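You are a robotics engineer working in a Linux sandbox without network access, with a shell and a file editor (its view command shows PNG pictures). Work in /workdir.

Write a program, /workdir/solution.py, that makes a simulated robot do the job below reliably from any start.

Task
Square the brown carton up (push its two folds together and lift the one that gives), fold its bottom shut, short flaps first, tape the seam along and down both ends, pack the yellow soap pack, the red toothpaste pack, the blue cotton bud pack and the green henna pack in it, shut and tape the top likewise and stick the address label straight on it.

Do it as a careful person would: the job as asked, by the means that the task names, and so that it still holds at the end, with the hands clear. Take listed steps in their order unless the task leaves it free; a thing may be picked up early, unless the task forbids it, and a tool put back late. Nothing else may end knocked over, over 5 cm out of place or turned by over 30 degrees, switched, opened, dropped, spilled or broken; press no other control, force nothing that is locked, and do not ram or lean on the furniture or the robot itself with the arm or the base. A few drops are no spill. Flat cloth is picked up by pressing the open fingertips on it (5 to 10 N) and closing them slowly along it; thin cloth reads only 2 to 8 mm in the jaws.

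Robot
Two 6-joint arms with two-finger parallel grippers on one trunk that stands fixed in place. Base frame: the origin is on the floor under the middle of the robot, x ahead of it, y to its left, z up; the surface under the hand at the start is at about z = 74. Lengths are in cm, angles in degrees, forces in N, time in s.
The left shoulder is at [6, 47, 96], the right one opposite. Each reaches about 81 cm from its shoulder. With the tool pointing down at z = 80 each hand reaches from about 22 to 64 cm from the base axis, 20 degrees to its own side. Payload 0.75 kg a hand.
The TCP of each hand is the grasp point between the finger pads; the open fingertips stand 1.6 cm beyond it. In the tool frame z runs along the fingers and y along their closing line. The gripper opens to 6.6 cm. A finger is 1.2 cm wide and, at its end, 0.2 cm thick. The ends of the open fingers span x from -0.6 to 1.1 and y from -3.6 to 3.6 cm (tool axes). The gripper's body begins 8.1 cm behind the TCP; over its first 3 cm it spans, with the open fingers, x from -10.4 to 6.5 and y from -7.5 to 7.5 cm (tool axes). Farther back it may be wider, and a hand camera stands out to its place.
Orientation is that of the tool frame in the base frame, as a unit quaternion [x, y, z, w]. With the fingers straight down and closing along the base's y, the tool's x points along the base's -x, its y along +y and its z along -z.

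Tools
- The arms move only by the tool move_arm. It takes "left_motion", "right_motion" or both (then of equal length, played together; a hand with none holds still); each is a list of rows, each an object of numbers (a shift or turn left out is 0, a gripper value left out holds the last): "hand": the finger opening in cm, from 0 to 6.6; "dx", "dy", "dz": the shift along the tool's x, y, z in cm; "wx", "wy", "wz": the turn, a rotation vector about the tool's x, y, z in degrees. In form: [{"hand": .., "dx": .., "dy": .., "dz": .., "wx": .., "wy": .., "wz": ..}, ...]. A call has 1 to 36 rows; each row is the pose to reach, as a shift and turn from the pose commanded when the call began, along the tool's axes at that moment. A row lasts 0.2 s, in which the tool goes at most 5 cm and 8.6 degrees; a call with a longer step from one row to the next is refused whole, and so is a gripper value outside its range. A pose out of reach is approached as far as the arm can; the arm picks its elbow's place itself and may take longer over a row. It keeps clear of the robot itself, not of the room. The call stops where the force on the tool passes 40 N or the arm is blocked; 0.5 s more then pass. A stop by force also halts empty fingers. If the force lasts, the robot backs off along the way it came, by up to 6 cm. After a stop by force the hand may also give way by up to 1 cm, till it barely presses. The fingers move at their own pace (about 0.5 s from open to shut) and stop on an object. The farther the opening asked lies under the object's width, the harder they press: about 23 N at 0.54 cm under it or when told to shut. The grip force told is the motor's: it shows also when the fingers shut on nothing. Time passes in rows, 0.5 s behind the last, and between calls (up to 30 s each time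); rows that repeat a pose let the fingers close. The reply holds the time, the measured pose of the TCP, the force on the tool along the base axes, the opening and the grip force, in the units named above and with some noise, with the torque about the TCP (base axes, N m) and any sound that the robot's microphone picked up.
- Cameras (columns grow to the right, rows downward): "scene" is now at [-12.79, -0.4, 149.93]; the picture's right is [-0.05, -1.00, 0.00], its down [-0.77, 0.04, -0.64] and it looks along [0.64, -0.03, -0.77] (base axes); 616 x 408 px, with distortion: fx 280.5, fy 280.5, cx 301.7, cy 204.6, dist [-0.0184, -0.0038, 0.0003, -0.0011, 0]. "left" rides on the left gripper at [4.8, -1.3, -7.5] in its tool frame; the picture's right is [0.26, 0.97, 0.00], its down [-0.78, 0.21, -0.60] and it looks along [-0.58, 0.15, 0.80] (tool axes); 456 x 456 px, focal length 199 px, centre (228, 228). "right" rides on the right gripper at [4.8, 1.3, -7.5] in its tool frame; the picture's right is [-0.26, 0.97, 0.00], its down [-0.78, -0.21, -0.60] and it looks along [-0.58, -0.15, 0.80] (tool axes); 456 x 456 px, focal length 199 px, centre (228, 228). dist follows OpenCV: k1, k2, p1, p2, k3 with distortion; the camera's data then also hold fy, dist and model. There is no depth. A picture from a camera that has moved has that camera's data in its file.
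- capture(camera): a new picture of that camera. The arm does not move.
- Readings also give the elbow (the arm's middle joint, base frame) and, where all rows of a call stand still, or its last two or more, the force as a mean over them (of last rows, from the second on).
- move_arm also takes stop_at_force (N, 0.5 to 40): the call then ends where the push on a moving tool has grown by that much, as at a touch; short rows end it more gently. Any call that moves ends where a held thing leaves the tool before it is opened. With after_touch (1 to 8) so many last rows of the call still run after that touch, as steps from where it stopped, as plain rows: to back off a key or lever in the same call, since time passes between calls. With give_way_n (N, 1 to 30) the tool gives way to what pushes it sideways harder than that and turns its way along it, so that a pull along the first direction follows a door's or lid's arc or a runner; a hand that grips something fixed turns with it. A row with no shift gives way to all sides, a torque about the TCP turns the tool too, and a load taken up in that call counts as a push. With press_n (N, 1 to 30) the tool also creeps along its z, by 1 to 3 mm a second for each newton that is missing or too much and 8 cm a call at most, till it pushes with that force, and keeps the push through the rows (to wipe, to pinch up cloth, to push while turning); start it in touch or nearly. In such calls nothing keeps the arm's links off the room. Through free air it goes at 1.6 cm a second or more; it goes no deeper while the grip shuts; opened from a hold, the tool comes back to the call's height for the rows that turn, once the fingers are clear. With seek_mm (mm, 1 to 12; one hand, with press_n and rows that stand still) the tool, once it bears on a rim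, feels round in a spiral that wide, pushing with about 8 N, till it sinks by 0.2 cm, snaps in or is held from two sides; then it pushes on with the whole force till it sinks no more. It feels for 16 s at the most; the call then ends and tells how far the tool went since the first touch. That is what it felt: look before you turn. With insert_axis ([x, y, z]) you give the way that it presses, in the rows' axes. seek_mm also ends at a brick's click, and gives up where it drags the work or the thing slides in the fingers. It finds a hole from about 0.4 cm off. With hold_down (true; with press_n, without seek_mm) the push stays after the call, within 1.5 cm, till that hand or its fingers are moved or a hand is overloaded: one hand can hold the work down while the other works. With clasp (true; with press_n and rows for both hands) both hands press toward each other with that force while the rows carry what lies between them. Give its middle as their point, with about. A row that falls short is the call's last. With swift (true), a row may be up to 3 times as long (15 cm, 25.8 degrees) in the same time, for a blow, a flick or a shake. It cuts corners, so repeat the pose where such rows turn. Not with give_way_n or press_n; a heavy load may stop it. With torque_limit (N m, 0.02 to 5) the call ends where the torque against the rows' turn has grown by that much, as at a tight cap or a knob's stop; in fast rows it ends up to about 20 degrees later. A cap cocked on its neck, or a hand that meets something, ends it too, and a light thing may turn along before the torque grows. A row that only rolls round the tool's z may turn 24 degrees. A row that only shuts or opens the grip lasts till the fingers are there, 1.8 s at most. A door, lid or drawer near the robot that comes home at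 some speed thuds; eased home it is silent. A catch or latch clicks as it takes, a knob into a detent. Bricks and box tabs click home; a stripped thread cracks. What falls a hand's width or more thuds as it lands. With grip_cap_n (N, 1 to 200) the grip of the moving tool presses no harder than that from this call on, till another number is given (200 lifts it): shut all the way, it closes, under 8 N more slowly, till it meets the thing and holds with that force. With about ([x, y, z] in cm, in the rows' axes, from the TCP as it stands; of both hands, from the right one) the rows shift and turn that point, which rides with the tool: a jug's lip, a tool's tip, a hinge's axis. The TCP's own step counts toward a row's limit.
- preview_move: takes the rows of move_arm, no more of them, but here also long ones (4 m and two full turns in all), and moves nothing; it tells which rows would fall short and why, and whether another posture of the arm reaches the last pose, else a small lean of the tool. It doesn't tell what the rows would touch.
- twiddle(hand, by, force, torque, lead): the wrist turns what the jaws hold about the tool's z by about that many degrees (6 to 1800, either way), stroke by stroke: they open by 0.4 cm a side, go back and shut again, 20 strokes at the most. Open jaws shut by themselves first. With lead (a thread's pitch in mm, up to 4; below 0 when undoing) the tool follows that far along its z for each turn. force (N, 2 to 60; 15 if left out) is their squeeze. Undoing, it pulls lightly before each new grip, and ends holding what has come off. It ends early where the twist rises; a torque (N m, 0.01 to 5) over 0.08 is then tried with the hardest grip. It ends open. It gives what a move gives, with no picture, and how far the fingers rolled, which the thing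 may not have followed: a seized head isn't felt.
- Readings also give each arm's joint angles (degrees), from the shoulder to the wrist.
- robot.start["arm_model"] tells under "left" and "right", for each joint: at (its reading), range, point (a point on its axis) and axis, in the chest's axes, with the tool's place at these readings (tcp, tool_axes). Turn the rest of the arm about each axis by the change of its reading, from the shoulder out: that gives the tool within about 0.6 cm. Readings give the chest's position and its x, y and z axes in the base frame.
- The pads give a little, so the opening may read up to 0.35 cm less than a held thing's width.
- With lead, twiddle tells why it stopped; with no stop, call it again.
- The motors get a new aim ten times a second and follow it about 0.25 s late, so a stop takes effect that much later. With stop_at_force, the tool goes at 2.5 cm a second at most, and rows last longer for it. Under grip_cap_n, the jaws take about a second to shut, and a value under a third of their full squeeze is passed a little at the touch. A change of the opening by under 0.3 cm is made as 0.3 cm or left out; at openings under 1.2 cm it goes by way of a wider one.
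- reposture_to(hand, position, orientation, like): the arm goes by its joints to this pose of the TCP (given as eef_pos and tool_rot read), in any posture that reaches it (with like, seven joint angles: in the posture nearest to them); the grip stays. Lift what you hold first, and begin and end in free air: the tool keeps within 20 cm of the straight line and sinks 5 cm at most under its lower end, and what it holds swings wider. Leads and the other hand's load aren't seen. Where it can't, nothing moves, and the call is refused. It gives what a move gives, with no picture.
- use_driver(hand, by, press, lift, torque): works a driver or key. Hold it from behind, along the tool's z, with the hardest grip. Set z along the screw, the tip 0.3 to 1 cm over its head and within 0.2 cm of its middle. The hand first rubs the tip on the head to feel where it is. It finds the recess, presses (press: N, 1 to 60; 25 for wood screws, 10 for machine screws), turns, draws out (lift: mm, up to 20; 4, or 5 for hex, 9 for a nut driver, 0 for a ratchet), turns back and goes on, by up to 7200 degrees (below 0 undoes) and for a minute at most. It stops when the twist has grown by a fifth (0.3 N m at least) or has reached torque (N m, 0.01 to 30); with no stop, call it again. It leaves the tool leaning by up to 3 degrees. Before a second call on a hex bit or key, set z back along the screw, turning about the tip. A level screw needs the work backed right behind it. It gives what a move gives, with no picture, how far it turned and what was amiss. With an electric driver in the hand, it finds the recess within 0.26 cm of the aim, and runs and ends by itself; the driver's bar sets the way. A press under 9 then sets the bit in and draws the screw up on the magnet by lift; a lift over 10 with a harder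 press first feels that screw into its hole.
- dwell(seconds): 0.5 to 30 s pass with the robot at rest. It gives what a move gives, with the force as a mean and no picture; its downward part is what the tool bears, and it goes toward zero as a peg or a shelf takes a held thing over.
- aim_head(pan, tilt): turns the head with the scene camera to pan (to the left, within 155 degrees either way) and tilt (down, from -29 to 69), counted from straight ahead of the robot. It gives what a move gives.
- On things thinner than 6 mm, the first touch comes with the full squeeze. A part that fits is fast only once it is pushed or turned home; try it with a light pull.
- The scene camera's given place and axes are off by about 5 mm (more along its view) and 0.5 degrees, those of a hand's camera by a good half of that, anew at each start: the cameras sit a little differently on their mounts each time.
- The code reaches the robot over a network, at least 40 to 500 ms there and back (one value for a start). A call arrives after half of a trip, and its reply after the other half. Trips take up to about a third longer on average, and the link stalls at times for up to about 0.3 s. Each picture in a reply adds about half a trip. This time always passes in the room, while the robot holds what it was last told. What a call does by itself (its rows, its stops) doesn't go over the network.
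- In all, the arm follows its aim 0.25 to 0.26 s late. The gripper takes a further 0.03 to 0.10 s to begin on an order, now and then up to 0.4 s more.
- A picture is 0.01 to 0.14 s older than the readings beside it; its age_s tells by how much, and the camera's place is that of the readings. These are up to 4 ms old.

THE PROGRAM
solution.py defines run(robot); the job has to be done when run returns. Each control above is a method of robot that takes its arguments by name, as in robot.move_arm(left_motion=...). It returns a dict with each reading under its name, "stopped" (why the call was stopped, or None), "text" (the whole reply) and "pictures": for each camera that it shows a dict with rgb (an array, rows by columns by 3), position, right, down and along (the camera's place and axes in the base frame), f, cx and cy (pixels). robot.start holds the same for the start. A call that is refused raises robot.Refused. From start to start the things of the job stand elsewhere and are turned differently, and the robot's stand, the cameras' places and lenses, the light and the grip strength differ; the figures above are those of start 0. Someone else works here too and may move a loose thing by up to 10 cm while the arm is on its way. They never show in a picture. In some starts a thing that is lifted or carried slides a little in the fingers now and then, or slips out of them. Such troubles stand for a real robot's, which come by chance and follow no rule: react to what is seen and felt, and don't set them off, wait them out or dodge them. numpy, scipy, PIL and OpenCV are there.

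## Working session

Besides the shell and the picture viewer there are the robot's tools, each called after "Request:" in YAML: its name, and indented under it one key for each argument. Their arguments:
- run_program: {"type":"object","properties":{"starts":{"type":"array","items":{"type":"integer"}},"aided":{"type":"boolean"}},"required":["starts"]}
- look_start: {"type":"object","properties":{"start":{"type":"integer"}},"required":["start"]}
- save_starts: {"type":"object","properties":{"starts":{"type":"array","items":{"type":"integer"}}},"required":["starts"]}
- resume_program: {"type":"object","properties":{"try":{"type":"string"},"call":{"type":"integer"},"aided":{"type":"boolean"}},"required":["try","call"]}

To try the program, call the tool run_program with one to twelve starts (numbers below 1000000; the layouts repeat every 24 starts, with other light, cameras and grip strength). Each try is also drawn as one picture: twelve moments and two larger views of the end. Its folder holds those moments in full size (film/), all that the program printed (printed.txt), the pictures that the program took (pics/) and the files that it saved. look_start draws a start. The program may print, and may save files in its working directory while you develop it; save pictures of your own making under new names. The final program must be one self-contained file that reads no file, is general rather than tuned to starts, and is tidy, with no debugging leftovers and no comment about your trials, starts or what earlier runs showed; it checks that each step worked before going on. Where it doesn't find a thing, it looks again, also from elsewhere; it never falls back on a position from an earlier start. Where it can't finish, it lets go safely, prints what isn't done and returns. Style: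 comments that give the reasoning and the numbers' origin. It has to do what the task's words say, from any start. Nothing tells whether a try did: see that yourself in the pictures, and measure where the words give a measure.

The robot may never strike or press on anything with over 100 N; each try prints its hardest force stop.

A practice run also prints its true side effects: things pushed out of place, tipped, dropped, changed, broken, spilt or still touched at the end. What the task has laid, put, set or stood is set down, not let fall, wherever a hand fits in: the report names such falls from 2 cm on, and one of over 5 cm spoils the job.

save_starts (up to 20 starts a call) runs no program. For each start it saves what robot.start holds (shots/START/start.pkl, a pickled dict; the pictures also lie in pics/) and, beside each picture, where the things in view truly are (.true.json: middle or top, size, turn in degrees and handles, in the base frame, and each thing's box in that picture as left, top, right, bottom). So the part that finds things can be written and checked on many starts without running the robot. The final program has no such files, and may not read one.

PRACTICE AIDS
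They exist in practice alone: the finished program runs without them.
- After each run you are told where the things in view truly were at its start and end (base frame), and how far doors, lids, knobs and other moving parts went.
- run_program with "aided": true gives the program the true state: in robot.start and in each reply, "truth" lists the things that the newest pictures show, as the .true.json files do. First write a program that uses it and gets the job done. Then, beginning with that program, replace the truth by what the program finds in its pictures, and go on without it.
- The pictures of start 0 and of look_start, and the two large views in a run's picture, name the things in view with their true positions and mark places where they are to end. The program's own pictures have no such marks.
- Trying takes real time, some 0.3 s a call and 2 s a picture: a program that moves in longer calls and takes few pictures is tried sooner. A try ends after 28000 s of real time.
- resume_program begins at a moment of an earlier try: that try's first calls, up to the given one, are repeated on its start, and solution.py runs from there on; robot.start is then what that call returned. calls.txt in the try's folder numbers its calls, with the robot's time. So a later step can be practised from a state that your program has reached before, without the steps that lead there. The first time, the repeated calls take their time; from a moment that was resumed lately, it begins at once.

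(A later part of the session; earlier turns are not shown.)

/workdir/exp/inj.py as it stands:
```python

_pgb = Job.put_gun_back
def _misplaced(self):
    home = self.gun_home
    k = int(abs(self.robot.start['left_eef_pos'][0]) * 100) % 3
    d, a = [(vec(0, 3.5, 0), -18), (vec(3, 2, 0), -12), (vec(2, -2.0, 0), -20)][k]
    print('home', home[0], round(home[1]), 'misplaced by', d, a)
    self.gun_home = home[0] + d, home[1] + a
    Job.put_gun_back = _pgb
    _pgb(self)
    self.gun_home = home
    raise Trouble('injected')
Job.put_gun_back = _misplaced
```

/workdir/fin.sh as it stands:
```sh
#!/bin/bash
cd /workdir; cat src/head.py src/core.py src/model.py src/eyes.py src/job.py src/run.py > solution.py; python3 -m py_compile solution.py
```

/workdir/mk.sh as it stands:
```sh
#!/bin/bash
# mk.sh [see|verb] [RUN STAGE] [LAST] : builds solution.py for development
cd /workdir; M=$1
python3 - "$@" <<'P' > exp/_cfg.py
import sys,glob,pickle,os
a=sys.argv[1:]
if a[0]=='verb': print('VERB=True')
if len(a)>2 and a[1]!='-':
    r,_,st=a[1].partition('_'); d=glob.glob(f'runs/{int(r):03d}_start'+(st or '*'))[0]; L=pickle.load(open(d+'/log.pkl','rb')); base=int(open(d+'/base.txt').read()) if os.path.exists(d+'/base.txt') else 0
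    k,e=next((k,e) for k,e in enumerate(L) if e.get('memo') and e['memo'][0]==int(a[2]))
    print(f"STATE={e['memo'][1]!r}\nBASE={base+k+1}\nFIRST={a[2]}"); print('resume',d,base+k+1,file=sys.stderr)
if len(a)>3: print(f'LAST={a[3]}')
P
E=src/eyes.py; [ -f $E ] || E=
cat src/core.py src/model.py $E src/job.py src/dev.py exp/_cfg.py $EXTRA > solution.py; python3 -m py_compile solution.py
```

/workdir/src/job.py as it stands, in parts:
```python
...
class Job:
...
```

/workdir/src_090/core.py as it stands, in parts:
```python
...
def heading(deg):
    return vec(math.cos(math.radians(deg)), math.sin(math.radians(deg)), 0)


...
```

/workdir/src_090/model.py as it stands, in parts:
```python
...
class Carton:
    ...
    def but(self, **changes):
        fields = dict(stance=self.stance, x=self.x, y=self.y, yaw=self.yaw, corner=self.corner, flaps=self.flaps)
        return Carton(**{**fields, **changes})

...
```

Request:
run_program:
  starts: [125,126,131]
  aided: true

```text
start 125: the program ran to its end; ended at 502 s after 207 calls; force stops 0; side effects: none; picture: runs/093_start125/film.png
truly, at the start (base frame, cm): brown carton middle [45.8, 5.7, 74.2], turned -76.0 degrees; yellow soap pack middle [42.7, 26.1, 76.4], turned 0.0 degrees; brown carton inside top [41.8, 4.7, 81.8], turned -76.0 degrees; red toothpaste pack middle [45.1, 35.1, 76.4], turned 0.0 degrees; blue cotton bud pack middle [60.3, 35.0, 76.6], turned 0.0 degrees; green henna pack middle [57.7, 26.0, 76.5], turned 0.0 degrees; address label middle [55.3, -46.7, 82.3], turned -85.0 degrees; brown carton back bottom flap middle [41.1, -11.0, 75.1], turned to 0.0 degrees (shut 90.0, open 0.0); brown carton front bottom flap middle [37.5, 3.6, 74.2], turned to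 0.0 degrees (shut 90.0, open 0.0); brown carton back wall middle [49.5, -8.9, 75.1], turned to 178.0 degrees (shut 90.0, open 0.0); brown carton left bottom flap middle [37.0, 7.1, 74.8], turned to 0.0 degrees (shut 90.0, open 0.0); brown carton left wall middle [45.0, 9.1, 74.8], turned to 2.0 degrees (shut 90.0, open 0.0); beige parts board middle [51.3, 30.0, 74.4], turned -90.0 degrees; brown carton back top flap middle [57.8, -6.8, 75.1], turned to 0.0 degrees (shut 90.0, open 0.0); brown carton front top flap middle [54.2, 7.8, 74.2], turned to 0.0 degrees (shut 90.0, open 0.0); brown carton left top flap middle [53.0, 11.1, 74.8], turned to 0.0 degrees (shut 90.0, open 0.0)
truly, at the end (base frame, cm): brown carton middle [36.0, -9.9, 79.0], turned 162.0 degrees; yellow soap pack middle [42.7, 26.1, 76.4], turned 0.0 degrees; brown carton inside top [38.4, -2.6, 74.8], turned 162.0 degrees; red toothpaste pack middle [45.1, 35.1, 76.4], turned 0.0 degrees; blue cotton bud pack middle [60.3, 35.0, 76.6], turned 0.0 degrees; green henna pack middle [57.7, 26.0, 76.5], turned 0.0 degrees; address label middle [55.3, -46.7, 82.3], turned -85.0 degrees; label feeder middle [57.9, -46.5, 78.5], turned -85.0 degrees; red tape gun middle [50.5, -33.6, 77.7], turned 4.0 degrees; black parts board middle [51.2, -40.1, 74.4], turned -85.0 degrees; beige parts board middle [51.3, 30.0, 74.4], turned -90.0 degrees; brown carton front top flap middle [36.0, -9.9, 87.6], turned to -0.8 degrees (shut 90.0, open 0.0); yellow t-shirt middle [71.9, 51.2, 77.4], its own corners (two of the hem, then the upper outer ends) [[67.9, 49.0, 74.5], [71.6, 48.8, 74.6], [78.2, 43.3, 74.5], [71.7, 57.3, 77.8]], the middle of its top edge [76.5, 53.5, 74.6], 19% lying open; white wash tub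 middle [71.8, 50.0, 78.0], turned -90.0 degrees; brown carton left top flap middle [48.9, -5.9, 87.2], turned to 0.0 degrees (shut 90.0, open 0.0)
truly, parts that move: brown carton back bottom flap turns from 90 (shut) to 0 (open) degrees: 0 at the start, 0 to 90.7 on the way, 90.6 at the end; brown carton front bottom flap turns from 90 (shut) to 0 (open) degrees: 0 at the start, 0 to 90.6 on the way, 90.5 at the end; brown carton back wall turns from 90 (shut) to 0 (open) degrees: 178 at the start, 45 to 178 on the way, 91.2 at the end; brown carton left bottom flap turns from 90 (shut) to 0 (open) degrees: 0 at the start, 0 to 156.8 on the way, 93.8 at the end; brown carton left wall turns from 90 (shut) to 0 (open) degrees: 2 at the start, 2 to 135 on the way, 88.8 at the end; brown carton back top flap turns from 90 (shut) to 0 (open) degrees: 0 at the start, -0.5 to 3 on the way, 0.3 at the end; brown carton front top flap turns from 90 (shut) to 0 (open) degrees: 0 at the start, -1 to 2 on the way, -0.8 at the end; brown carton left top flap turns from 90 (shut) to 0 (open) degrees: 0 at the start, 0 to 0 on the way, 0 at the end
#0@0 cal 0.90 #1@44 #2@95 #3@110 #4@120 home [ 50.1 -34.   77.7] 5 misplaced by [ 2. -2.  0.] -20
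taping: injected
tail ############. 1 #5@191 DONE

start 126: the program ran to its end; ended at 494 s after 208 calls; force stops 0; side effects: none; picture: runs/093_start126/film.png
truly, at the start (base frame, cm): brown carton middle [42.7, 2.2, 74.2], turned -83.0 degrees; yellow soap pack middle [35.3, 21.8, 76.4], turned 0.0 degrees; brown carton inside top [38.5, 1.6, 81.8], turned -83.0 degrees; red toothpaste pack middle [37.6, 30.8, 76.4], turned 0.0 degrees; blue cotton bud pack middle [52.8, 30.8, 76.6], turned 0.0 degrees; green henna pack middle [50.3, 21.8, 76.5], turned 0.0 degrees; address label middle [46.1, -46.7, 82.3], turned -90.0 degrees; brown carton back bottom flap middle [36.0, -13.8, 75.1], turned to 0.0 degrees (shut 90.0, open 0.0); brown carton front bottom flap middle [34.1, 1.1, 74.2], turned to 0.0 degrees (shut 90.0, open 0.0); brown carton left bottom flap middle [34.1, 4.6, 74.8], turned to 0.0 degrees (shut 90.0, open 0.0); brown carton back wall middle [44.6, -12.7, 75.1], turned to 178.0 degrees (shut 90.0, open 0.0); brown carton left wall middle [42.2, 5.6, 74.8], turned to 2.0 degrees (shut 90.0, open 0.0); brown carton back top flap middle [53.2, -11.6, 75.1], turned to 0.0 degrees (shut 90.0, open 0.0); brown carton front top flap middle [51.2, 3.3, 74.2], turned to 0.0 degrees (shut 90.0, open 0.0); brown carton left top flap middle [50.4, 6.7, 74.8], turned to 0.0 degrees (shut 90.0, open 0.0); beige parts board middle [43.8, 25.8, 74.4], turned -90.0 degrees
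truly, at the end (base frame, cm): brown carton middle [35.7, -10.2, 79.0], turned 166.0 degrees; yellow soap pack middle [35.3, 21.8, 76.4], turned 0.0 degrees; brown carton inside top [37.5, -2.8, 74.8], turned 166.0 degrees; red toothpaste pack middle [37.6, 30.8, 76.4], turned 0.0 degrees; blue cotton bud pack middle [52.8, 30.8, 76.6], turned 0.0 degrees; green henna pack middle [50.3, 21.8, 76.5], turned 0.0 degrees; address label middle [46.1, -46.7, 82.3], turned -90.0 degrees; label feeder middle [48.7, -46.7, 78.5], turned -90.0 degrees; red tape gun middle [43.1, -32.8, 77.7], turned -1.0 degrees; black parts board middle [42.6, -39.7, 74.4], turned -90.0 degrees; beige parts board middle [43.8, 25.8, 74.4], turned -90.0 degrees; yellow t-shirt middle [66.9, 46.2, 77.4], its own corners (two of the hem, then the upper outer ends) [[62.9, 44.0, 74.5], [66.6, 43.8, 74.6], [73.2, 38.3, 74.5], [66.7, 52.3, 77.8]], the middle of its top edge [71.5, 48.5, 74.6], 19% lying open; white wash tub middle [66.8, 45.0, 78.0], turned -90.0 degrees; brown carton front top flap middle [35.6, -10.3, 87.6], turned to -1.2 degrees (shut 90.0, open 0.0); brown carton left top flap middle [48.3, -5.5, 87.2], turned to 0.0 degrees (shut 90.0, open 0.0); brown carton back top flap middle [39.2, 4.7, 87.6], turned to 0.2 degrees (shut 90.0, open 0.0)
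truly, parts that move: brown carton back bottom flap turns from 90 (shut) to 0 (open) degrees: 0 at the start, 0 to 90.8 on the way, 90.6 at the end; brown carton front bottom flap turns from 90 (shut) to 0 (open) degrees: 0 at the start, 0 to 90.7 on the way, 90.6 at the end; brown carton left bottom flap turns from 90 (shut) to 0 (open) degrees: 0 at the start, 0 to 158.1 on the way, 94.6 at the end; brown carton back wall turns from 90 (shut) to 0 (open) degrees: 178 at the start, 45 to 178 on the way, 90.5 at the end; brown carton left wall turns from 90 (shut) to 0 (open) degrees: 2 at the start, 2 to 135 on the way, 89.5 at the end; brown carton back top flap turns from 90 (shut) to 0 (open) degrees: 0 at the start, -0.7 to 2.6 on the way, 0.2 at the end; brown carton front top flap turns from 90 (shut) to 0 (open) degrees: 0 at the start, -1.4 to 2.1 on the way, -1.2 at the end; brown carton left top flap turns from 90 (shut) to 0 (open) degrees: 0 at the start, 0 to 0 on the way, 0 at the end
#0@0 cal 0.85 #1@44 #2@96 #3@111 #4@123 home [ 42.7 -33.1  77.7] 0 misplaced by [ 2. -2.  0.] -20
taping: injected
tail ###########.. 1 #5@192 DONE

start 131: the program ran to its end; ended at 443 s after 207 calls; force stops 0; side effects: none; picture: runs/093_start131/film.png
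truly, at the start (base frame, cm): brown carton middle [37.0, 5.7, 74.2], turned -87.0 degrees; yellow soap pack middle [31.5, 25.5, 76.4], turned -1.0 degrees; brown carton inside top [32.8, 5.5, 81.8], turned -87.0 degrees; red toothpaste pack middle [34.0, 34.4, 76.4], turned -1.0 degrees; blue cotton bud pack middle [49.2, 34.1, 76.6], turned -1.0 degrees; green henna pack middle [46.5, 25.2, 76.5], turned -1.0 degrees; address label middle [44.4, -47.0, 82.3], turned -92.0 degrees; brown carton back wall middle [37.8, -9.3, 75.1], turned to 178.0 degrees (shut 90.0, open 0.0); brown carton back bottom flap middle [29.2, -9.7, 75.1], turned to 0.0 degrees (shut 90.0, open 0.0); brown carton back top flap middle [46.4, -8.8, 75.1], turned to 0.0 degrees (shut 90.0, open 0.0); brown carton front bottom flap middle [28.4, 5.3, 74.2], turned to 0.0 degrees (shut 90.0, open 0.0); brown carton left wall middle [36.9, 9.2, 74.8], turned to 2.0 degrees (shut 90.0, open 0.0); brown carton left bottom flap middle [28.6, 8.8, 74.8], turned to 0.0 degrees (shut 90.0, open 0.0); brown carton front top flap middle [45.7, 6.1, 74.2], turned to 0.0 degrees (shut 90.0, open 0.0); brown carton left top flap middle [45.1, 9.6, 74.8], turned to 0.0 degrees (shut 90.0, open 0.0); beige parts board middle [40.1, 29.3, 74.4], turned -91.0 degrees
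truly, at the end (base frame, cm): brown carton middle [36.5, -10.6, 79.0], turned 166.0 degrees; yellow soap pack middle [31.5, 25.5, 76.4], turned -1.0 degrees; brown carton inside top [38.4, -3.1, 74.8], turned 166.0 degrees; red toothpaste pack middle [34.0, 34.4, 76.4], turned -1.0 degrees; blue cotton bud pack middle [49.2, 34.1, 76.6], turned -1.0 degrees; green henna pack middle [46.5, 25.2, 76.5], turned -1.0 degrees; address label middle [44.4, -47.0, 82.3], turned -92.0 degrees; label feeder middle [47.0, -47.1, 78.5], turned -92.0 degrees; red tape gun middle [41.4, -32.9, 77.7], turned -2.0 degrees; black parts board middle [41.2, -39.8, 74.4], turned -92.0 degrees; beige parts board middle [40.1, 29.3, 74.4], turned -91.0 degrees; yellow t-shirt middle [61.9, 51.2, 77.4], its own corners (two of the hem, then the upper outer ends) [[57.9, 49.0, 74.5], [61.6, 48.8, 74.6], [68.2, 43.3, 74.5], [61.7, 57.3, 77.8]], the middle of its top edge [66.5, 53.5, 74.6], 19% lying open; white wash tub middle [61.8, 50.0, 78.0], turned -90.0 degrees; brown carton front top flap middle [36.5, -10.6, 87.6], turned to -1.0 degrees (shut 90.0, open 0.0); brown carton back top flap middle [40.2, 4.3, 87.6], turned to 0.5 degrees (shut 90.0, open 0.0)
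truly, parts that move: brown carton back wall turns from 90 (shut) to 0 (open) degrees: 178 at the start, 45 to 178 on the way, 90.3 at the end; brown carton back bottom flap turns from 90 (shut) to 0 (open) degrees: 0 at the start, 0 to 90.8 on the way, 90.7 at the end; brown carton back top flap turns from 90 (shut) to 0 (open) degrees: 0 at the start, 0 to 1.7 on the way, 0.5 at the end; brown carton front bottom flap turns from 90 (shut) to 0 (open) degrees: 0 at the start, 0 to 90.7 on the way, 90.7 at the end; brown carton left wall turns from 90 (shut) to 0 (open) degrees: 2 at the start, 2 to 135 on the way, 89.7 at the end; brown carton left bottom flap turns from 90 (shut) to 0 (open) degrees: 0 at the start, 0 to 156.8 on the way, 95.6 at the end; brown carton front top flap turns from 90 (shut) to 0 (open) degrees: 0 at the start, -1.2 to 0.9 on the way, -1 at the end; brown carton left top flap turns from 90 (shut) to 0 (open) degrees: 0 at the start, 0 to 0 on the way, 0 at the end
#0@0 cal 0.89 #1@44 #2@95 #3@110 #4@122 home [ 41.1 -32.9  77.7] -2 misplaced by [3. 2. 0.] -12
taping: injected
tail ###########.. 1 #5@191 DONE
```

```bash
cd /workdir && cat > exp/inj2.py <<'E'

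# the program's belief is shifted, as if the thing had been moved after the look
RNG = None
def _off(self, least=4):
    global RNG
    RNG = RNG or np.random.default_rng(int(abs(self.robot.start['left_eef_pos'][0]) * 100))
    return heading(RNG.uniform(0, 360)) * RNG.uniform(least, 10), RNG.uniform(-20, 20)
_find = Job.find
_seen = set()
def _wrong(self, side, what, finder):
    r = _find(self, side, what, finder)
    caller = sys._getframe(1).f_code.co_name
    key = (what, self.box.stance)
    if caller == 'approach' and key not in _seen:
        _seen.add(key); d, a = _off(self, 2)
        if what == 'tape gun':
            d[0] = abs(d[0]) * 0.5; a = -abs(a) * 0.5
        print(f'[{what} {d[:2]} {a:.0f}]', end=' ')
        return (r[0] + d, r[1] + a, *r[2:])
    return r
Job.find = _wrong
_sq = Job.square_up
def _sq2(self):
    d, a = _off(self); d[0] *= 0.6
    print(f'[carton {d[:2]} {a / 2:.0f}]', end=' ')
    self.box = self.box.but(x=self.box.x + d[0], y=self.box.y + d[1], yaw=self.box.yaw + a / 2)
    _sq(self)
Job.square_up = _sq2
E
EXTRA=exp/inj2.py ./mk.sh see - - 6
```

```text
(no output)
```

Request:
run_program:
  starts: [124,125,127,130,131,133]
  aided: true

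```text
start 124: the program ran to its end; ended at 624 s after 307 calls; force stops 0; side effects: none; picture: runs/094_start124/film.png
truly, at the start (base frame, cm): yellow soap pack middle [41.5, 26.0, 76.4], turned -2.0 degrees; brown carton inside top [43.0, 6.0, 81.8], turned -102.0 degrees; red toothpaste pack middle [44.0, 35.0, 76.4], turned -2.0 degrees; blue cotton bud pack middle [59.2, 34.6, 76.6], turned -2.0 degrees; green henna pack middle [56.5, 25.6, 76.5], turned -2.0 degrees; address label middle [56.2, -45.8, 82.3], turned -82.0 degrees; brown carton back bottom flap middle [35.6, -7.8, 75.1], turned to 0.0 degrees (shut 90.0, open 0.0); brown carton left bottom flap middle [39.7, 10.2, 74.8], turned to 0.0 degrees (shut 90.0, open 0.0); brown carton front bottom flap middle [38.7, 6.9, 74.2], turned to 0.0 degrees (shut 90.0, open 0.0); brown carton back wall middle [44.1, -9.6, 75.1], turned to 178.0 degrees (shut 90.0, open 0.0); beige parts board middle [50.1, 29.8, 74.4], turned -92.0 degrees; brown carton left wall middle [47.8, 8.6, 74.8], turned to 2.0 degrees (shut 90.0, open 0.0); brown carton back top flap middle [52.6, -11.3, 75.1], turned to 0.0 degrees (shut 90.0, open 0.0); brown carton left top flap middle [55.9, 6.9, 74.8], turned to 0.0 degrees (shut 90.0, open 0.0); brown carton front top flap middle [55.6, 3.4, 74.2], turned to 0.0 degrees (shut 90.0, open 0.0)
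truly, at the end (base frame, cm): brown carton middle [35.5, -10.3, 79.0], turned 165.0 degrees; yellow soap pack middle [36.4, 0.2, 76.2], turned -17.0 degrees; brown carton inside top [37.5, -2.9, 74.8], turned 165.0 degrees; red toothpaste pack middle [34.7, -5.9, 76.3], turned -16.0 degrees; blue cotton bud pack middle [36.5, 1.3, 79.6], turned -18.0 degrees; green henna pack middle [34.3, -5.5, 79.6], turned -18.0 degrees; address label middle [56.2, -45.8, 82.3], turned -82.0 degrees; label feeder middle [58.8, -45.4, 78.5], turned -82.0 degrees; red tape gun middle [50.7, -33.2, 77.7], turned 7.0 degrees; black parts board middle [51.7, -39.3, 74.4], turned -82.0 degrees; beige parts board middle [50.1, 29.8, 74.4], turned -92.0 degrees; brown carton front top flap middle [34.7, -13.1, 86.3], turned to -49.9 degrees (shut 90.0, open 0.0); yellow t-shirt middle [71.9, 51.2, 77.4], its own corners (two of the hem, then the upper outer ends) [[67.9, 49.0, 74.5], [71.6, 48.8, 74.6], [78.2, 43.3, 74.5], [71.7, 57.3, 77.8]], the middle of its top edge [76.5, 53.5, 74.6], 19% lying open; white wash tub middle [71.8, 50.0, 78.0], turned -90.0 degrees; brown carton back top flap middle [40.2, 7.5, 86.1], turned to -52.3 degrees (shut 90.0, open 0.0); brown carton left top flap middle [48.2, -5.8, 87.2], turned to 0.0 degrees (shut 90.0, open 0.0)
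truly, parts that move: brown carton back bottom flap turns from 90 (shut) to 0 (open) degrees: 0 at the start, 0 to 90.9 on the way, 90.3 at the end; brown carton left bottom flap turns from 90 (shut) to 0 (open) degrees: 0 at the start, 0 to 157.4 on the way, 90 at the end; brown carton front bottom flap turns from 90 (shut) to 0 (open) degrees: 0 at the start, 0 to 90.7 on the way, 90.3 at the end; brown carton back wall turns from 90 (shut) to 0 (open) degrees: 178 at the start, 45 to 178 on the way, 90.8 at the end; brown carton left wall turns from 90 (shut) to 0 (open) degrees: 2 at the start, 2 to 135 on the way, 89.2 at the end; brown carton back top flap turns from 90 (shut) to 0 (open) degrees: 0 at the start, -104.1 to 2.2 on the way, -52.3 at the end; brown carton left top flap turns from 90 (shut) to 0 (open) degrees: 0 at the start, 0 to 0 on the way, 0 at the end; brown carton front top flap turns from 90 (shut) to 0 (open) degrees: 0 at the start, -99.7 to 2.1 on the way, -49.9 at the end
#0@0 cal 0.86 #1@44 [carton [-5.6 -0.5] -8] squaring the carton up: the carton has been moved
#2@103 #3@118 #4@128 [tape gun [ 1.  -0.3] -9] tail ############. 1 #5@191 #6@207 [soap [3.1 0.7] 6] [toothpaste [ 5.5 -2.5] 9] [cotton buds [-2.5 -3.7] -3] [henna [-5.  4.] -12] DONE

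start 125: the program ran to its end; ended at 752 s after 339 calls; force stops 0; side effects: none; picture: runs/094_start125/film.png
truly, at the start (base frame, cm): brown carton middle [45.8, 5.7, 74.2], turned -76.0 degrees; yellow soap pack middle [42.7, 26.1, 76.4], turned 0.0 degrees; brown carton inside top [41.8, 4.7, 81.8], turned -76.0 degrees; red toothpaste pack middle [45.1, 35.1, 76.4], turned 0.0 degrees; blue cotton bud pack middle [60.3, 35.0, 76.6], turned 0.0 degrees; green henna pack middle [57.7, 26.0, 76.5], turned 0.0 degrees; address label middle [55.3, -46.7, 82.3], turned -85.0 degrees; brown carton back bottom flap middle [41.1, -11.0, 75.1], turned to 0.0 degrees (shut 90.0, open 0.0); brown carton front bottom flap middle [37.5, 3.6, 74.2], turned to 0.0 degrees (shut 90.0, open 0.0); brown carton back wall middle [49.5, -8.9, 75.1], turned to 178.0 degrees (shut 90.0, open 0.0); brown carton left bottom flap middle [37.0, 7.1, 74.8], turned to 0.0 degrees (shut 90.0, open 0.0); brown carton left wall middle [45.0, 9.1, 74.8], turned to 2.0 degrees (shut 90.0, open 0.0); beige parts board middle [51.3, 30.0, 74.4], turned -90.0 degrees; brown carton back top flap middle [57.8, -6.8, 75.1], turned to 0.0 degrees (shut 90.0, open 0.0); brown carton front top flap middle [54.2, 7.8, 74.2], turned to 0.0 degrees (shut 90.0, open 0.0); brown carton left top flap middle [53.0, 11.1, 74.8], turned to 0.0 degrees (shut 90.0, open 0.0)
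truly, at the end (base frame, cm): brown carton middle [36.9, -10.0, 79.0], turned 161.0 degrees; yellow soap pack middle [38.6, 0.8, 76.2], turned -24.0 degrees; brown carton inside top [39.4, -2.8, 74.8], turned 161.0 degrees; red toothpaste pack middle [36.8, -5.5, 76.3], turned -19.0 degrees; blue cotton bud pack middle [38.6, 1.2, 79.6], turned -23.0 degrees; green henna pack middle [36.1, -5.4, 79.6], turned -21.0 degrees; address label middle [55.3, -46.7, 82.3], turned -85.0 degrees; label feeder middle [57.9, -46.5, 78.5], turned -85.0 degrees; red tape gun middle [50.6, -33.8, 77.7], turned 5.0 degrees; black parts board middle [51.2, -40.1, 74.4], turned -85.0 degrees; beige parts board middle [51.3, 30.0, 74.4], turned -90.0 degrees; brown carton front top flap middle [35.9, -12.8, 86.2], turned to -50.7 degrees (shut 90.0, open 0.0); yellow t-shirt middle [71.9, 51.2, 77.4], its own corners (two of the hem, then the upper outer ends) [[67.9, 49.0, 74.5], [71.6, 48.8, 74.6], [78.2, 43.3, 74.5], [71.7, 57.3, 77.8]], the middle of its top edge [76.5, 53.5, 74.6], 19% lying open; white wash tub middle [71.8, 50.0, 78.0], turned -90.0 degrees; brown carton back top flap middle [42.9, 7.4, 86.1], turned to -53.3 degrees (shut 90.0, open 0.0); brown carton left top flap middle [49.9, -6.5, 87.2], turned to 0.0 degrees (shut 90.0, open 0.0)
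truly, parts that move: brown carton back bottom flap turns from 90 (shut) to 0 (open) degrees: 0 at the start, 0 to 90.9 on the way, 90.3 at the end; brown carton front bottom flap turns from 90 (shut) to 0 (open) degrees: 0 at the start, 0 to 90.8 on the way, 90.3 at the end; brown carton back wall turns from 90 (shut) to 0 (open) degrees: 178 at the start, 45 to 178 on the way, 90.6 at the end; brown carton left bottom flap turns from 90 (shut) to 0 (open) degrees: 0 at the start, 0 to 160.2 on the way, 90 at the end; brown carton left wall turns from 90 (shut) to 0 (open) degrees: 2 at the start, 2 to 135 on the way, 89.4 at the end; brown carton back top flap turns from 90 (shut) to 0 (open) degrees: 0 at the start, -104.8 to 2.3 on the way, -53.3 at the end; brown carton front top flap turns from 90 (shut) to 0 (open) degrees: 0 at the start, -100.2 to 2.5 on the way, -50.7 at the end; brown carton left top flap turns from 90 (shut) to 0 (open) degrees: 0 at the start, 0 to 0 on the way, 0 at the end
#0@0 cal 0.90 #1@44 [carton [-3.9 -1.1] 9] squaring the carton up: the carton has been moved
#2@102 #3@117 #4@127 [tape gun [2.7 3.1] -2]    red tape  off [ 1.7 -2.8  0. ] 46
   red tape gun: NONE
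tail ############. 1 #5@204 #6@220 [soap [0.5 4.6] -17] [toothpaste [2.5 1. ] -1] [cotton buds [ 6.8 -4.2] 6] [henna [-0.6 -2. ] 18] DONE

start 127: the program ran to its end; ended at 662 s after 323 calls; force stops 0; side effects: none; picture: runs/094_start127/film.png
truly, at the start (base frame, cm): brown carton middle [41.3, 0.5, 74.2], turned -74.0 degrees; yellow soap pack middle [35.3, 21.8, 76.4], turned 0.0 degrees; brown carton inside top [37.2, -0.7, 81.8], turned -74.0 degrees; red toothpaste pack middle [37.6, 30.8, 76.4], turned 0.0 degrees; blue cotton bud pack middle [52.8, 30.8, 76.6], turned 0.0 degrees; green henna pack middle [50.3, 21.8, 76.5], turned 0.0 degrees; address label middle [48.2, -48.1, 82.3], turned -88.0 degrees; brown carton front bottom flap middle [33.0, -1.9, 74.2], turned to 0.0 degrees (shut 90.0, open 0.0); brown carton back bottom flap middle [37.1, -16.3, 75.1], turned to 0.0 degrees (shut 90.0, open 0.0); brown carton left bottom flap middle [32.4, 1.6, 74.8], turned to 0.0 degrees (shut 90.0, open 0.0); brown carton left wall middle [40.3, 3.9, 74.8], turned to 2.0 degrees (shut 90.0, open 0.0); brown carton back wall middle [45.4, -13.9, 75.1], turned to 178.0 degrees (shut 90.0, open 0.0); beige parts board middle [43.8, 25.8, 74.4], turned -90.0 degrees; brown carton left top flap middle [48.2, 6.1, 74.8], turned to 0.0 degrees (shut 90.0, open 0.0); brown carton front top flap middle [49.6, 2.9, 74.2], turned to 0.0 degrees (shut 90.0, open 0.0); brown carton back top flap middle [53.7, -11.5, 75.1], turned to 0.0 degrees (shut 90.0, open 0.0)
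truly, at the end (base frame, cm): brown carton middle [36.5, -10.9, 79.0], turned 161.0 degrees; yellow soap pack middle [37.9, -0.4, 76.2], turned -20.0 degrees; brown carton inside top [39.0, -3.6, 74.8], turned 161.0 degrees; red toothpaste pack middle [36.0, -6.3, 76.3], turned -19.0 degrees; blue cotton bud pack middle [38.1, 0.5, 79.6], turned -23.0 degrees; green henna pack middle [35.2, -5.9, 79.6], turned -21.0 degrees; address label middle [48.2, -48.1, 82.3], turned -88.0 degrees; label feeder middle [50.8, -48.0, 78.5], turned -88.0 degrees; red tape gun middle [44.4, -34.9, 77.7], turned 2.0 degrees; black parts board middle [44.4, -41.3, 74.4], turned -88.0 degrees; beige parts board middle [43.8, 25.8, 74.4], turned -90.0 degrees; yellow t-shirt middle [66.9, 46.2, 77.4], its own corners (two of the hem, then the upper outer ends) [[62.9, 44.0, 74.5], [66.6, 43.8, 74.6], [73.2, 38.3, 74.5], [66.7, 52.3, 77.8]], the middle of its top edge [71.5, 48.5, 74.6], 19% lying open; brown carton front top flap middle [35.5, -13.6, 86.3], turned to -48.7 degrees (shut 90.0, open 0.0); white wash tub middle [66.8, 45.0, 78.0], turned -90.0 degrees; brown carton back top flap middle [42.2, 6.5, 86.3], turned to -49.9 degrees (shut 90.0, open 0.0); brown carton left top flap middle [49.4, -7.2, 87.2], turned to 0.0 degrees (shut 90.0, open 0.0)
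truly, parts that move: brown carton front bottom flap turns from 90 (shut) to 0 (open) degrees: 0 at the start, 0 to 90.5 on the way, 90.3 at the end; brown carton back bottom flap turns from 90 (shut) to 0 (open) degrees: 0 at the start, 0 to 90.6 on the way, 90.3 at the end; brown carton left bottom flap turns from 90 (shut) to 0 (open) degrees: 0 at the start, 0 to 159.7 on the way, 90 at the end; brown carton left wall turns from 90 (shut) to 0 (open) degrees: 2 at the start, 2 to 135 on the way, 88.4 at the end; brown carton back wall turns from 90 (shut) to 0 (open) degrees: 178 at the start, 45 to 178 on the way, 91.6 at the end; brown carton left top flap turns from 90 (shut) to 0 (open) degrees: 0 at the start, 0 to 0 on the way, 0 at the end; brown carton front top flap turns from 90 (shut) to 0 (open) degrees: 0 at the start, -97.7 to 1.5 on the way, -48.7 at the end; brown carton back top flap turns from 90 (shut) to 0 (open) degrees: 0 at the start, -99.5 to 2.6 on the way, -49.9 at the end
#0@0 cal 0.86 #1@44 [carton [ 3.7 -7.7] 5] squaring the carton up: the carton has been moved
#2@101 #3@116 #4@128 [tape gun [1.8 5.7] -2] tail ###########.. 1 #5@187 #6@203 [soap [ 2.9 -0.7] -19] [toothpaste [-4.9 -0.4] 4] [cotton buds [-2.6 -8.5] -7]    blue cotton bud pack: NONE
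[henna [-1.8  0.9] 5] DONE

start 130: the program ran to its end; ended at 715 s after 341 calls; force stops 0; side effects: none; picture: runs/094_start130/film.png
truly, at the start (base frame, cm): brown carton middle [43.6, 6.1, 74.2], turned -76.0 degrees; yellow soap pack middle [40.3, 26.8, 76.4], turned 0.0 degrees; brown carton inside top [39.5, 5.0, 81.8], turned -76.0 degrees; red toothpaste pack middle [42.6, 35.8, 76.4], turned 0.0 degrees; blue cotton bud pack middle [57.8, 35.8, 76.6], turned 0.0 degrees; green henna pack middle [55.3, 26.8, 76.5], turned 0.0 degrees; address label middle [53.3, -45.7, 82.3], turned -92.0 degrees; beige parts board middle [48.8, 30.8, 74.4], turned -90.0 degrees; brown carton back bottom flap middle [39.0, -10.6, 75.1], turned to 0.0 degrees (shut 90.0, open 0.0); brown carton front bottom flap middle [35.3, 3.9, 74.2], turned to 0.0 degrees (shut 90.0, open 0.0); brown carton left bottom flap middle [34.8, 7.4, 74.8], turned to 0.0 degrees (shut 90.0, open 0.0); brown carton left wall middle [42.7, 9.5, 74.8], turned to 2.0 degrees (shut 90.0, open 0.0); brown carton left top flap middle [50.7, 11.5, 74.8], turned to 0.0 degrees (shut 90.0, open 0.0); brown carton back wall middle [47.4, -8.4, 75.1], turned to 178.0 degrees (shut 90.0, open 0.0); brown carton front top flap middle [52.0, 8.2, 74.2], turned to 0.0 degrees (shut 90.0, open 0.0); brown carton back top flap middle [55.7, -6.3, 75.1], turned to 0.0 degrees (shut 90.0, open 0.0)
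truly, at the end (base frame, cm): brown carton middle [35.9, -10.6, 79.0], turned 165.0 degrees; yellow soap pack middle [36.7, 0.3, 76.2], turned -18.0 degrees; brown carton inside top [37.9, -3.2, 74.8], turned 165.0 degrees; red toothpaste pack middle [34.3, -5.7, 76.3], turned -16.0 degrees; blue cotton bud pack middle [36.6, 0.8, 79.6], turned -17.0 degrees; green henna pack middle [34.3, -5.8, 79.6], turned -16.0 degrees; address label middle [53.3, -45.7, 82.3], turned -92.0 degrees; label feeder middle [55.9, -45.8, 78.5], turned -92.0 degrees; black parts board middle [50.1, -38.6, 74.4], turned -92.0 degrees; red tape gun middle [50.6, -31.3, 77.7], turned -2.0 degrees; beige parts board middle [48.8, 30.8, 74.4], turned -90.0 degrees; brown carton front top flap middle [35.1, -13.4, 86.3], turned to -49.9 degrees (shut 90.0, open 0.0); yellow t-shirt middle [71.9, 51.2, 77.4], its own corners (two of the hem, then the upper outer ends) [[67.9, 49.0, 74.5], [71.6, 48.8, 74.6], [78.2, 43.3, 74.5], [71.7, 57.3, 77.8]], the middle of its top edge [76.5, 53.5, 74.6], 19% lying open; brown carton back top flap middle [40.1, 7.2, 86.2], turned to -51.6 degrees (shut 90.0, open 0.0); white wash tub middle [71.8, 50.0, 78.0], turned -90.0 degrees; brown carton left top flap middle [48.4, -6.1, 87.2], turned to -0.0 degrees (shut 90.0, open 0.0)
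truly, parts that move: brown carton back bottom flap turns from 90 (shut) to 0 (open) degrees: 0 at the start, 0 to 90.7 on the way, 90.3 at the end; brown carton front bottom flap turns from 90 (shut) to 0 (open) degrees: 0 at the start, 0 to 90.4 on the way, 90.3 at the end; brown carton left bottom flap turns from 90 (shut) to 0 (open) degrees: 0 at the start, 0 to 160.6 on the way, 90 at the end; brown carton left wall turns from 90 (shut) to 0 (open) degrees: 2 at the start, 2 to 135 on the way, 87.4 at the end; brown carton left top flap turns from 90 (shut) to 0 (open) degrees: 0 at the start, 0 to 0 on the way, -0 at the end; brown carton back wall turns from 90 (shut) to 0 (open) degrees: 178 at the start, 45 to 178 on the way, 92.6 at the end; brown carton front top flap turns from 90 (shut) to 0 (open) degrees: 0 at the start, -99 to 2.9 on the way, -49.9 at the end; brown carton back top flap turns from 90 (shut) to 0 (open) degrees: 0 at the start, -101.7 to 1.5 on the way, -51.6 at the end
#0@0 cal 0.88 #1@44 [carton [-4.6 -0.1] 9] squaring the carton up: the carton has been moved
#2@103 #3@118 #4@143 [tape gun [ 2.2 -6.5] -9]    red tape gun: NONE
tail ############. 1 #5@206 #6@222 [soap [ 5.3 -5.9] 19]    yellow soap pack: NONE
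[toothpaste [-4.5  8.2] -15]    red toothpaste pack: NONE
[cotton buds [-5.8  0.9] 15] [henna [-5.2  5.4] -8]    green henna pack: NONE
DONE

start 131: the program ran to its end; ended at 632 s after 330 calls; force stops 0; side effects: none; picture: runs/094_start131/film.png
truly, at the start (base frame, cm): brown carton middle [37.0, 5.7, 74.2], turned -87.0 degrees; yellow soap pack middle [31.5, 25.5, 76.4], turned -1.0 degrees; brown carton inside top [32.8, 5.5, 81.8], turned -87.0 degrees; red toothpaste pack middle [34.0, 34.4, 76.4], turned -1.0 degrees; blue cotton bud pack middle [49.2, 34.1, 76.6], turned -1.0 degrees; green henna pack middle [46.5, 25.2, 76.5], turned -1.0 degrees; address label middle [44.4, -47.0, 82.3], turned -92.0 degrees; brown carton back wall middle [37.8, -9.3, 75.1], turned to 178.0 degrees (shut 90.0, open 0.0); brown carton back bottom flap middle [29.2, -9.7, 75.1], turned to 0.0 degrees (shut 90.0, open 0.0); brown carton back top flap middle [46.4, -8.8, 75.1], turned to 0.0 degrees (shut 90.0, open 0.0); brown carton front bottom flap middle [28.4, 5.3, 74.2], turned to 0.0 degrees (shut 90.0, open 0.0); brown carton left wall middle [36.9, 9.2, 74.8], turned to 2.0 degrees (shut 90.0, open 0.0); brown carton left bottom flap middle [28.6, 8.8, 74.8], turned to 0.0 degrees (shut 90.0, open 0.0); brown carton front top flap middle [45.7, 6.1, 74.2], turned to 0.0 degrees (shut 90.0, open 0.0); brown carton left top flap middle [45.1, 9.6, 74.8], turned to 0.0 degrees (shut 90.0, open 0.0); beige parts board middle [40.1, 29.3, 74.4], turned -91.0 degrees
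truly, at the end (base frame, cm): brown carton middle [36.9, -10.6, 79.0], turned 160.0 degrees; yellow soap pack middle [38.3, -0.1, 76.2], turned -21.0 degrees; brown carton inside top [39.5, -3.4, 74.8], turned 160.0 degrees; red toothpaste pack middle [35.7, -5.8, 76.3], turned -19.0 degrees; blue cotton bud pack middle [38.9, 0.9, 79.6], turned -20.0 degrees; green henna pack middle [36.1, -5.5, 79.6], turned -21.0 degrees; address label middle [44.4, -47.0, 82.3], turned -92.0 degrees; label feeder middle [47.0, -47.1, 78.5], turned -92.0 degrees; red tape gun middle [41.9, -33.0, 77.7], turned -3.0 degrees; black parts board middle [41.2, -39.9, 74.4], turned -92.0 degrees; beige parts board middle [40.1, 29.3, 74.4], turned -91.0 degrees; yellow t-shirt middle [61.9, 51.2, 77.4], its own corners (two of the hem, then the upper outer ends) [[57.9, 49.0, 74.5], [61.6, 48.8, 74.6], [68.2, 43.3, 74.5], [61.7, 57.3, 77.8]], the middle of its top edge [66.5, 53.5, 74.6], 19% lying open; white wash tub middle [61.8, 50.0, 78.0], turned -90.0 degrees; brown carton front top flap middle [35.9, -13.3, 86.3], turned to -48.6 degrees (shut 90.0, open 0.0); brown carton back top flap middle [42.7, 6.7, 86.2], turned to -50.2 degrees (shut 90.0, open 0.0); brown carton left top flap middle [49.8, -7.1, 87.2], turned to 0.0 degrees (shut 90.0, open 0.0)
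truly, parts that move: brown carton back wall turns from 90 (shut) to 0 (open) degrees: 178 at the start, 45 to 178 on the way, 91.8 at the end; brown carton back bottom flap turns from 90 (shut) to 0 (open) degrees: 0 at the start, 0 to 90.6 on the way, 90.3 at the end; brown carton back top flap turns from 90 (shut) to 0 (open) degrees: 0 at the start, -100 to 1.7 on the way, -50.2 at the end; brown carton front bottom flap turns from 90 (shut) to 0 (open) degrees: 0 at the start, 0 to 90.5 on the way, 90.3 at the end; brown carton left wall turns from 90 (shut) to 0 (open) degrees: 2 at the start, 2 to 135 on the way, 88.2 at the end; brown carton left bottom flap turns from 90 (shut) to 0 (open) degrees: 0 at the start, 0 to 155.5 on the way, 90 at the end; brown carton front top flap turns from 90 (shut) to 0 (open) degrees: 0 at the start, -97.2 to 1.5 on the way, -48.6 at the end; brown carton left top flap turns from 90 (shut) to 0 (open) degrees: 0 at the start, 0 to 0 on the way, 0 at the end
#0@0 cal 0.89 #1@44 [carton [4.2 6.7] 1] squaring the carton up: the carton has been moved
#2@105 #3@120 #4@133 [tape gun [0.4 3.6] -5] tail ###########.. 1 #5@191 #6@207 [soap [-2.6 -3.7] 5] [toothpaste [-5.8 -1.1] 14] [cotton buds [-2.8 -7.1] 7]    blue cotton bud pack: NONE
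[henna [-3.1 -7.9] -14]    green henna pack: NONE
DONE

start 133: the program ran to its end; ended at 652 s after 325 calls; force stops 0; side effects: none; picture: runs/094_start133/film.png
truly, at the start (base frame, cm): brown carton middle [41.3, 5.4, 74.2], turned -84.0 degrees; yellow soap pack middle [29.8, 25.4, 76.4], turned 2.0 degrees; brown carton inside top [37.1, 4.9, 81.8], turned -84.0 degrees; red toothpaste pack middle [31.8, 34.5, 76.4], turned 2.0 degrees; blue cotton bud pack middle [47.0, 35.0, 76.6], turned 2.0 degrees; green henna pack middle [44.8, 25.9, 76.5], turned 2.0 degrees; address label middle [48.9, -46.7, 82.3], turned -76.0 degrees; beige parts board middle [38.2, 29.7, 74.4], turned -88.0 degrees; brown carton back bottom flap middle [34.3, -10.5, 75.1], turned to 0.0 degrees (shut 90.0, open 0.0); brown carton front bottom flap middle [32.7, 4.4, 74.2], turned to 0.0 degrees (shut 90.0, open 0.0); brown carton left bottom flap middle [32.7, 7.9, 74.8], turned to 0.0 degrees (shut 90.0, open 0.0); brown carton back wall middle [42.9, -9.5, 75.1], turned to 178.0 degrees (shut 90.0, open 0.0); brown carton left wall middle [40.9, 8.9, 74.8], turned to 2.0 degrees (shut 90.0, open 0.0); brown carton left top flap middle [49.1, 9.8, 74.8], turned to 0.0 degrees (shut 90.0, open 0.0); brown carton back top flap middle [51.5, -8.6, 75.1], turned to 0.0 degrees (shut 90.0, open 0.0); brown carton front top flap middle [49.8, 6.3, 74.2], turned to 0.0 degrees (shut 90.0, open 0.0)
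truly, at the end (base frame, cm): brown carton middle [36.7, -10.5, 79.0], turned 160.0 degrees; yellow soap pack middle [38.0, 0.3, 76.2], turned -19.0 degrees; brown carton inside top [39.3, -3.3, 74.8], turned 160.0 degrees; red toothpaste pack middle [35.9, -5.6, 76.3], turned -18.0 degrees; blue cotton bud pack middle [38.5, 0.8, 79.6], turned -19.0 degrees; green henna pack middle [35.3, -5.5, 79.6], turned -20.0 degrees; address label middle [48.9, -46.7, 82.3], turned -76.0 degrees; label feeder middle [51.4, -46.0, 78.5], turned -76.0 degrees; red tape gun middle [42.7, -34.7, 77.7], turned 10.0 degrees; black parts board middle [43.8, -40.7, 74.4], turned -76.0 degrees; beige parts board middle [38.2, 29.7, 74.4], turned -88.0 degrees; yellow t-shirt middle [61.9, 51.2, 77.4], its own corners (two of the hem, then the upper outer ends) [[57.9, 49.0, 74.5], [61.6, 48.8, 74.6], [68.2, 43.3, 74.5], [61.7, 57.3, 77.8]], the middle of its top edge [66.5, 53.5, 74.6], 19% lying open; white wash tub middle [61.8, 50.0, 78.0], turned -90.0 degrees; brown carton front top flap middle [35.8, -13.2, 86.3], turned to -49.0 degrees (shut 90.0, open 0.0); brown carton back top flap middle [42.4, 6.9, 86.2], turned to -51.6 degrees (shut 90.0, open 0.0); brown carton left top flap middle [49.6, -6.9, 87.2], turned to 0.0 degrees (shut 90.0, open 0.0)
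truly, parts that move: brown carton back bottom flap turns from 90 (shut) to 0 (open) degrees: 0 at the start, 0 to 90.6 on the way, 90.3 at the end; brown carton front bottom flap turns from 90 (shut) to 0 (open) degrees: 0 at the start, 0 to 90.5 on the way, 90.3 at the end; brown carton left bottom flap turns from 90 (shut) to 0 (open) degrees: 0 at the start, 0 to 156.8 on the way, 90 at the end; brown carton back wall turns from 90 (shut) to 0 (open) degrees: 178 at the start, 45 to 178 on the way, 91.8 at the end; brown carton left wall turns from 90 (shut) to 0 (open) degrees: 2 at the start, 2 to 135 on the way, 88.2 at the end; brown carton left top flap turns from 90 (shut) to 0 (open) degrees: 0 at the start, 0 to 0 on the way, 0 at the end; brown carton back top flap turns from 90 (shut) to 0 (open) degrees: 0 at the start, -101.9 to 1.4 on the way, -51.6 at the end; brown carton front top flap turns from 90 (shut) to 0 (open) degrees: 0 at the start, -97.8 to 2 on the way, -49 at the end
#0@0 cal 0.84 #1@44 [carton [ 2.1 -7.1] -8] squaring the carton up: the carton has been moved
#2@101 #3@116 #4@126 [tape gun [4.4 4.3] -4] tail ###########.. 1 #5@188 #6@204 [soap [5.3 0.6] -10] [toothpaste [5.1 7.1] -14]    red toothpaste pack: NONE
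[cotton buds [1.1 8.3] -5]    blue cotton bud pack: NONE
[henna [4.4 1.6] -13] DONE
```

```bash
cd /workdir && ./fin.sh && rm -rf src_095 && cp -r src src_095 && cp solution.py final_095.py && diff final_090.py solution.py; grep -n -i -E "truth|pickle|open\(|\.save|imwrite|np\.load|/workdir|debug|inject" solution.py; python3 -m pyflakes solution.py 2>&1 | head
```

```text
858c858
<         """The roller's place and the gun's axes in the right hand's frame, from about these; None if it is gone."""
---
>         """The roller's place and the gun's axes in the right hand's frame, from about these; None if it is not there."""
866c866,867
<         return (origin + axes @ ROLLER, axes) if count > 70 else None
---
>         # In good light some 170 points fit; in the hand's own shadow, a third of them.
>         return (origin + axes @ ROLLER, axes) if count > 45 else None
1516a1518,1520
>         # The camera would also find a gun that lies just under the hand, so the jaws tell whether it is held.
>         if self.arms.opening("right") < 1.5:
>             raise Trouble("the tape gun is not in the hand")
1519c1523
<             raise Trouble("the tape gun is not in the hand")
---
>             raise Trouble("the tape gun has shifted in the hand")
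1547c1551,1553
<         self.sight_gun()
---
>         # Seen or not, it has to be set down.
>         with suppress(Trouble):
>             self.sight_gun()
1643c1649,1653
<         # Each slip of the gun as it is lifted costs a try.
---
> 
>         def slide_gun_home(attempt):
>             self.lay_gun_ready()
>             self.gun_home = None
>         # A slip of the gun before the strip is laid costs a try; after a later one, it only has to be slid home.
1644a1655
>         self.attempts("putting the tape gun back", lambda: not self.gun_home, slide_gun_home)
python3.13: No module named pyflakes
```

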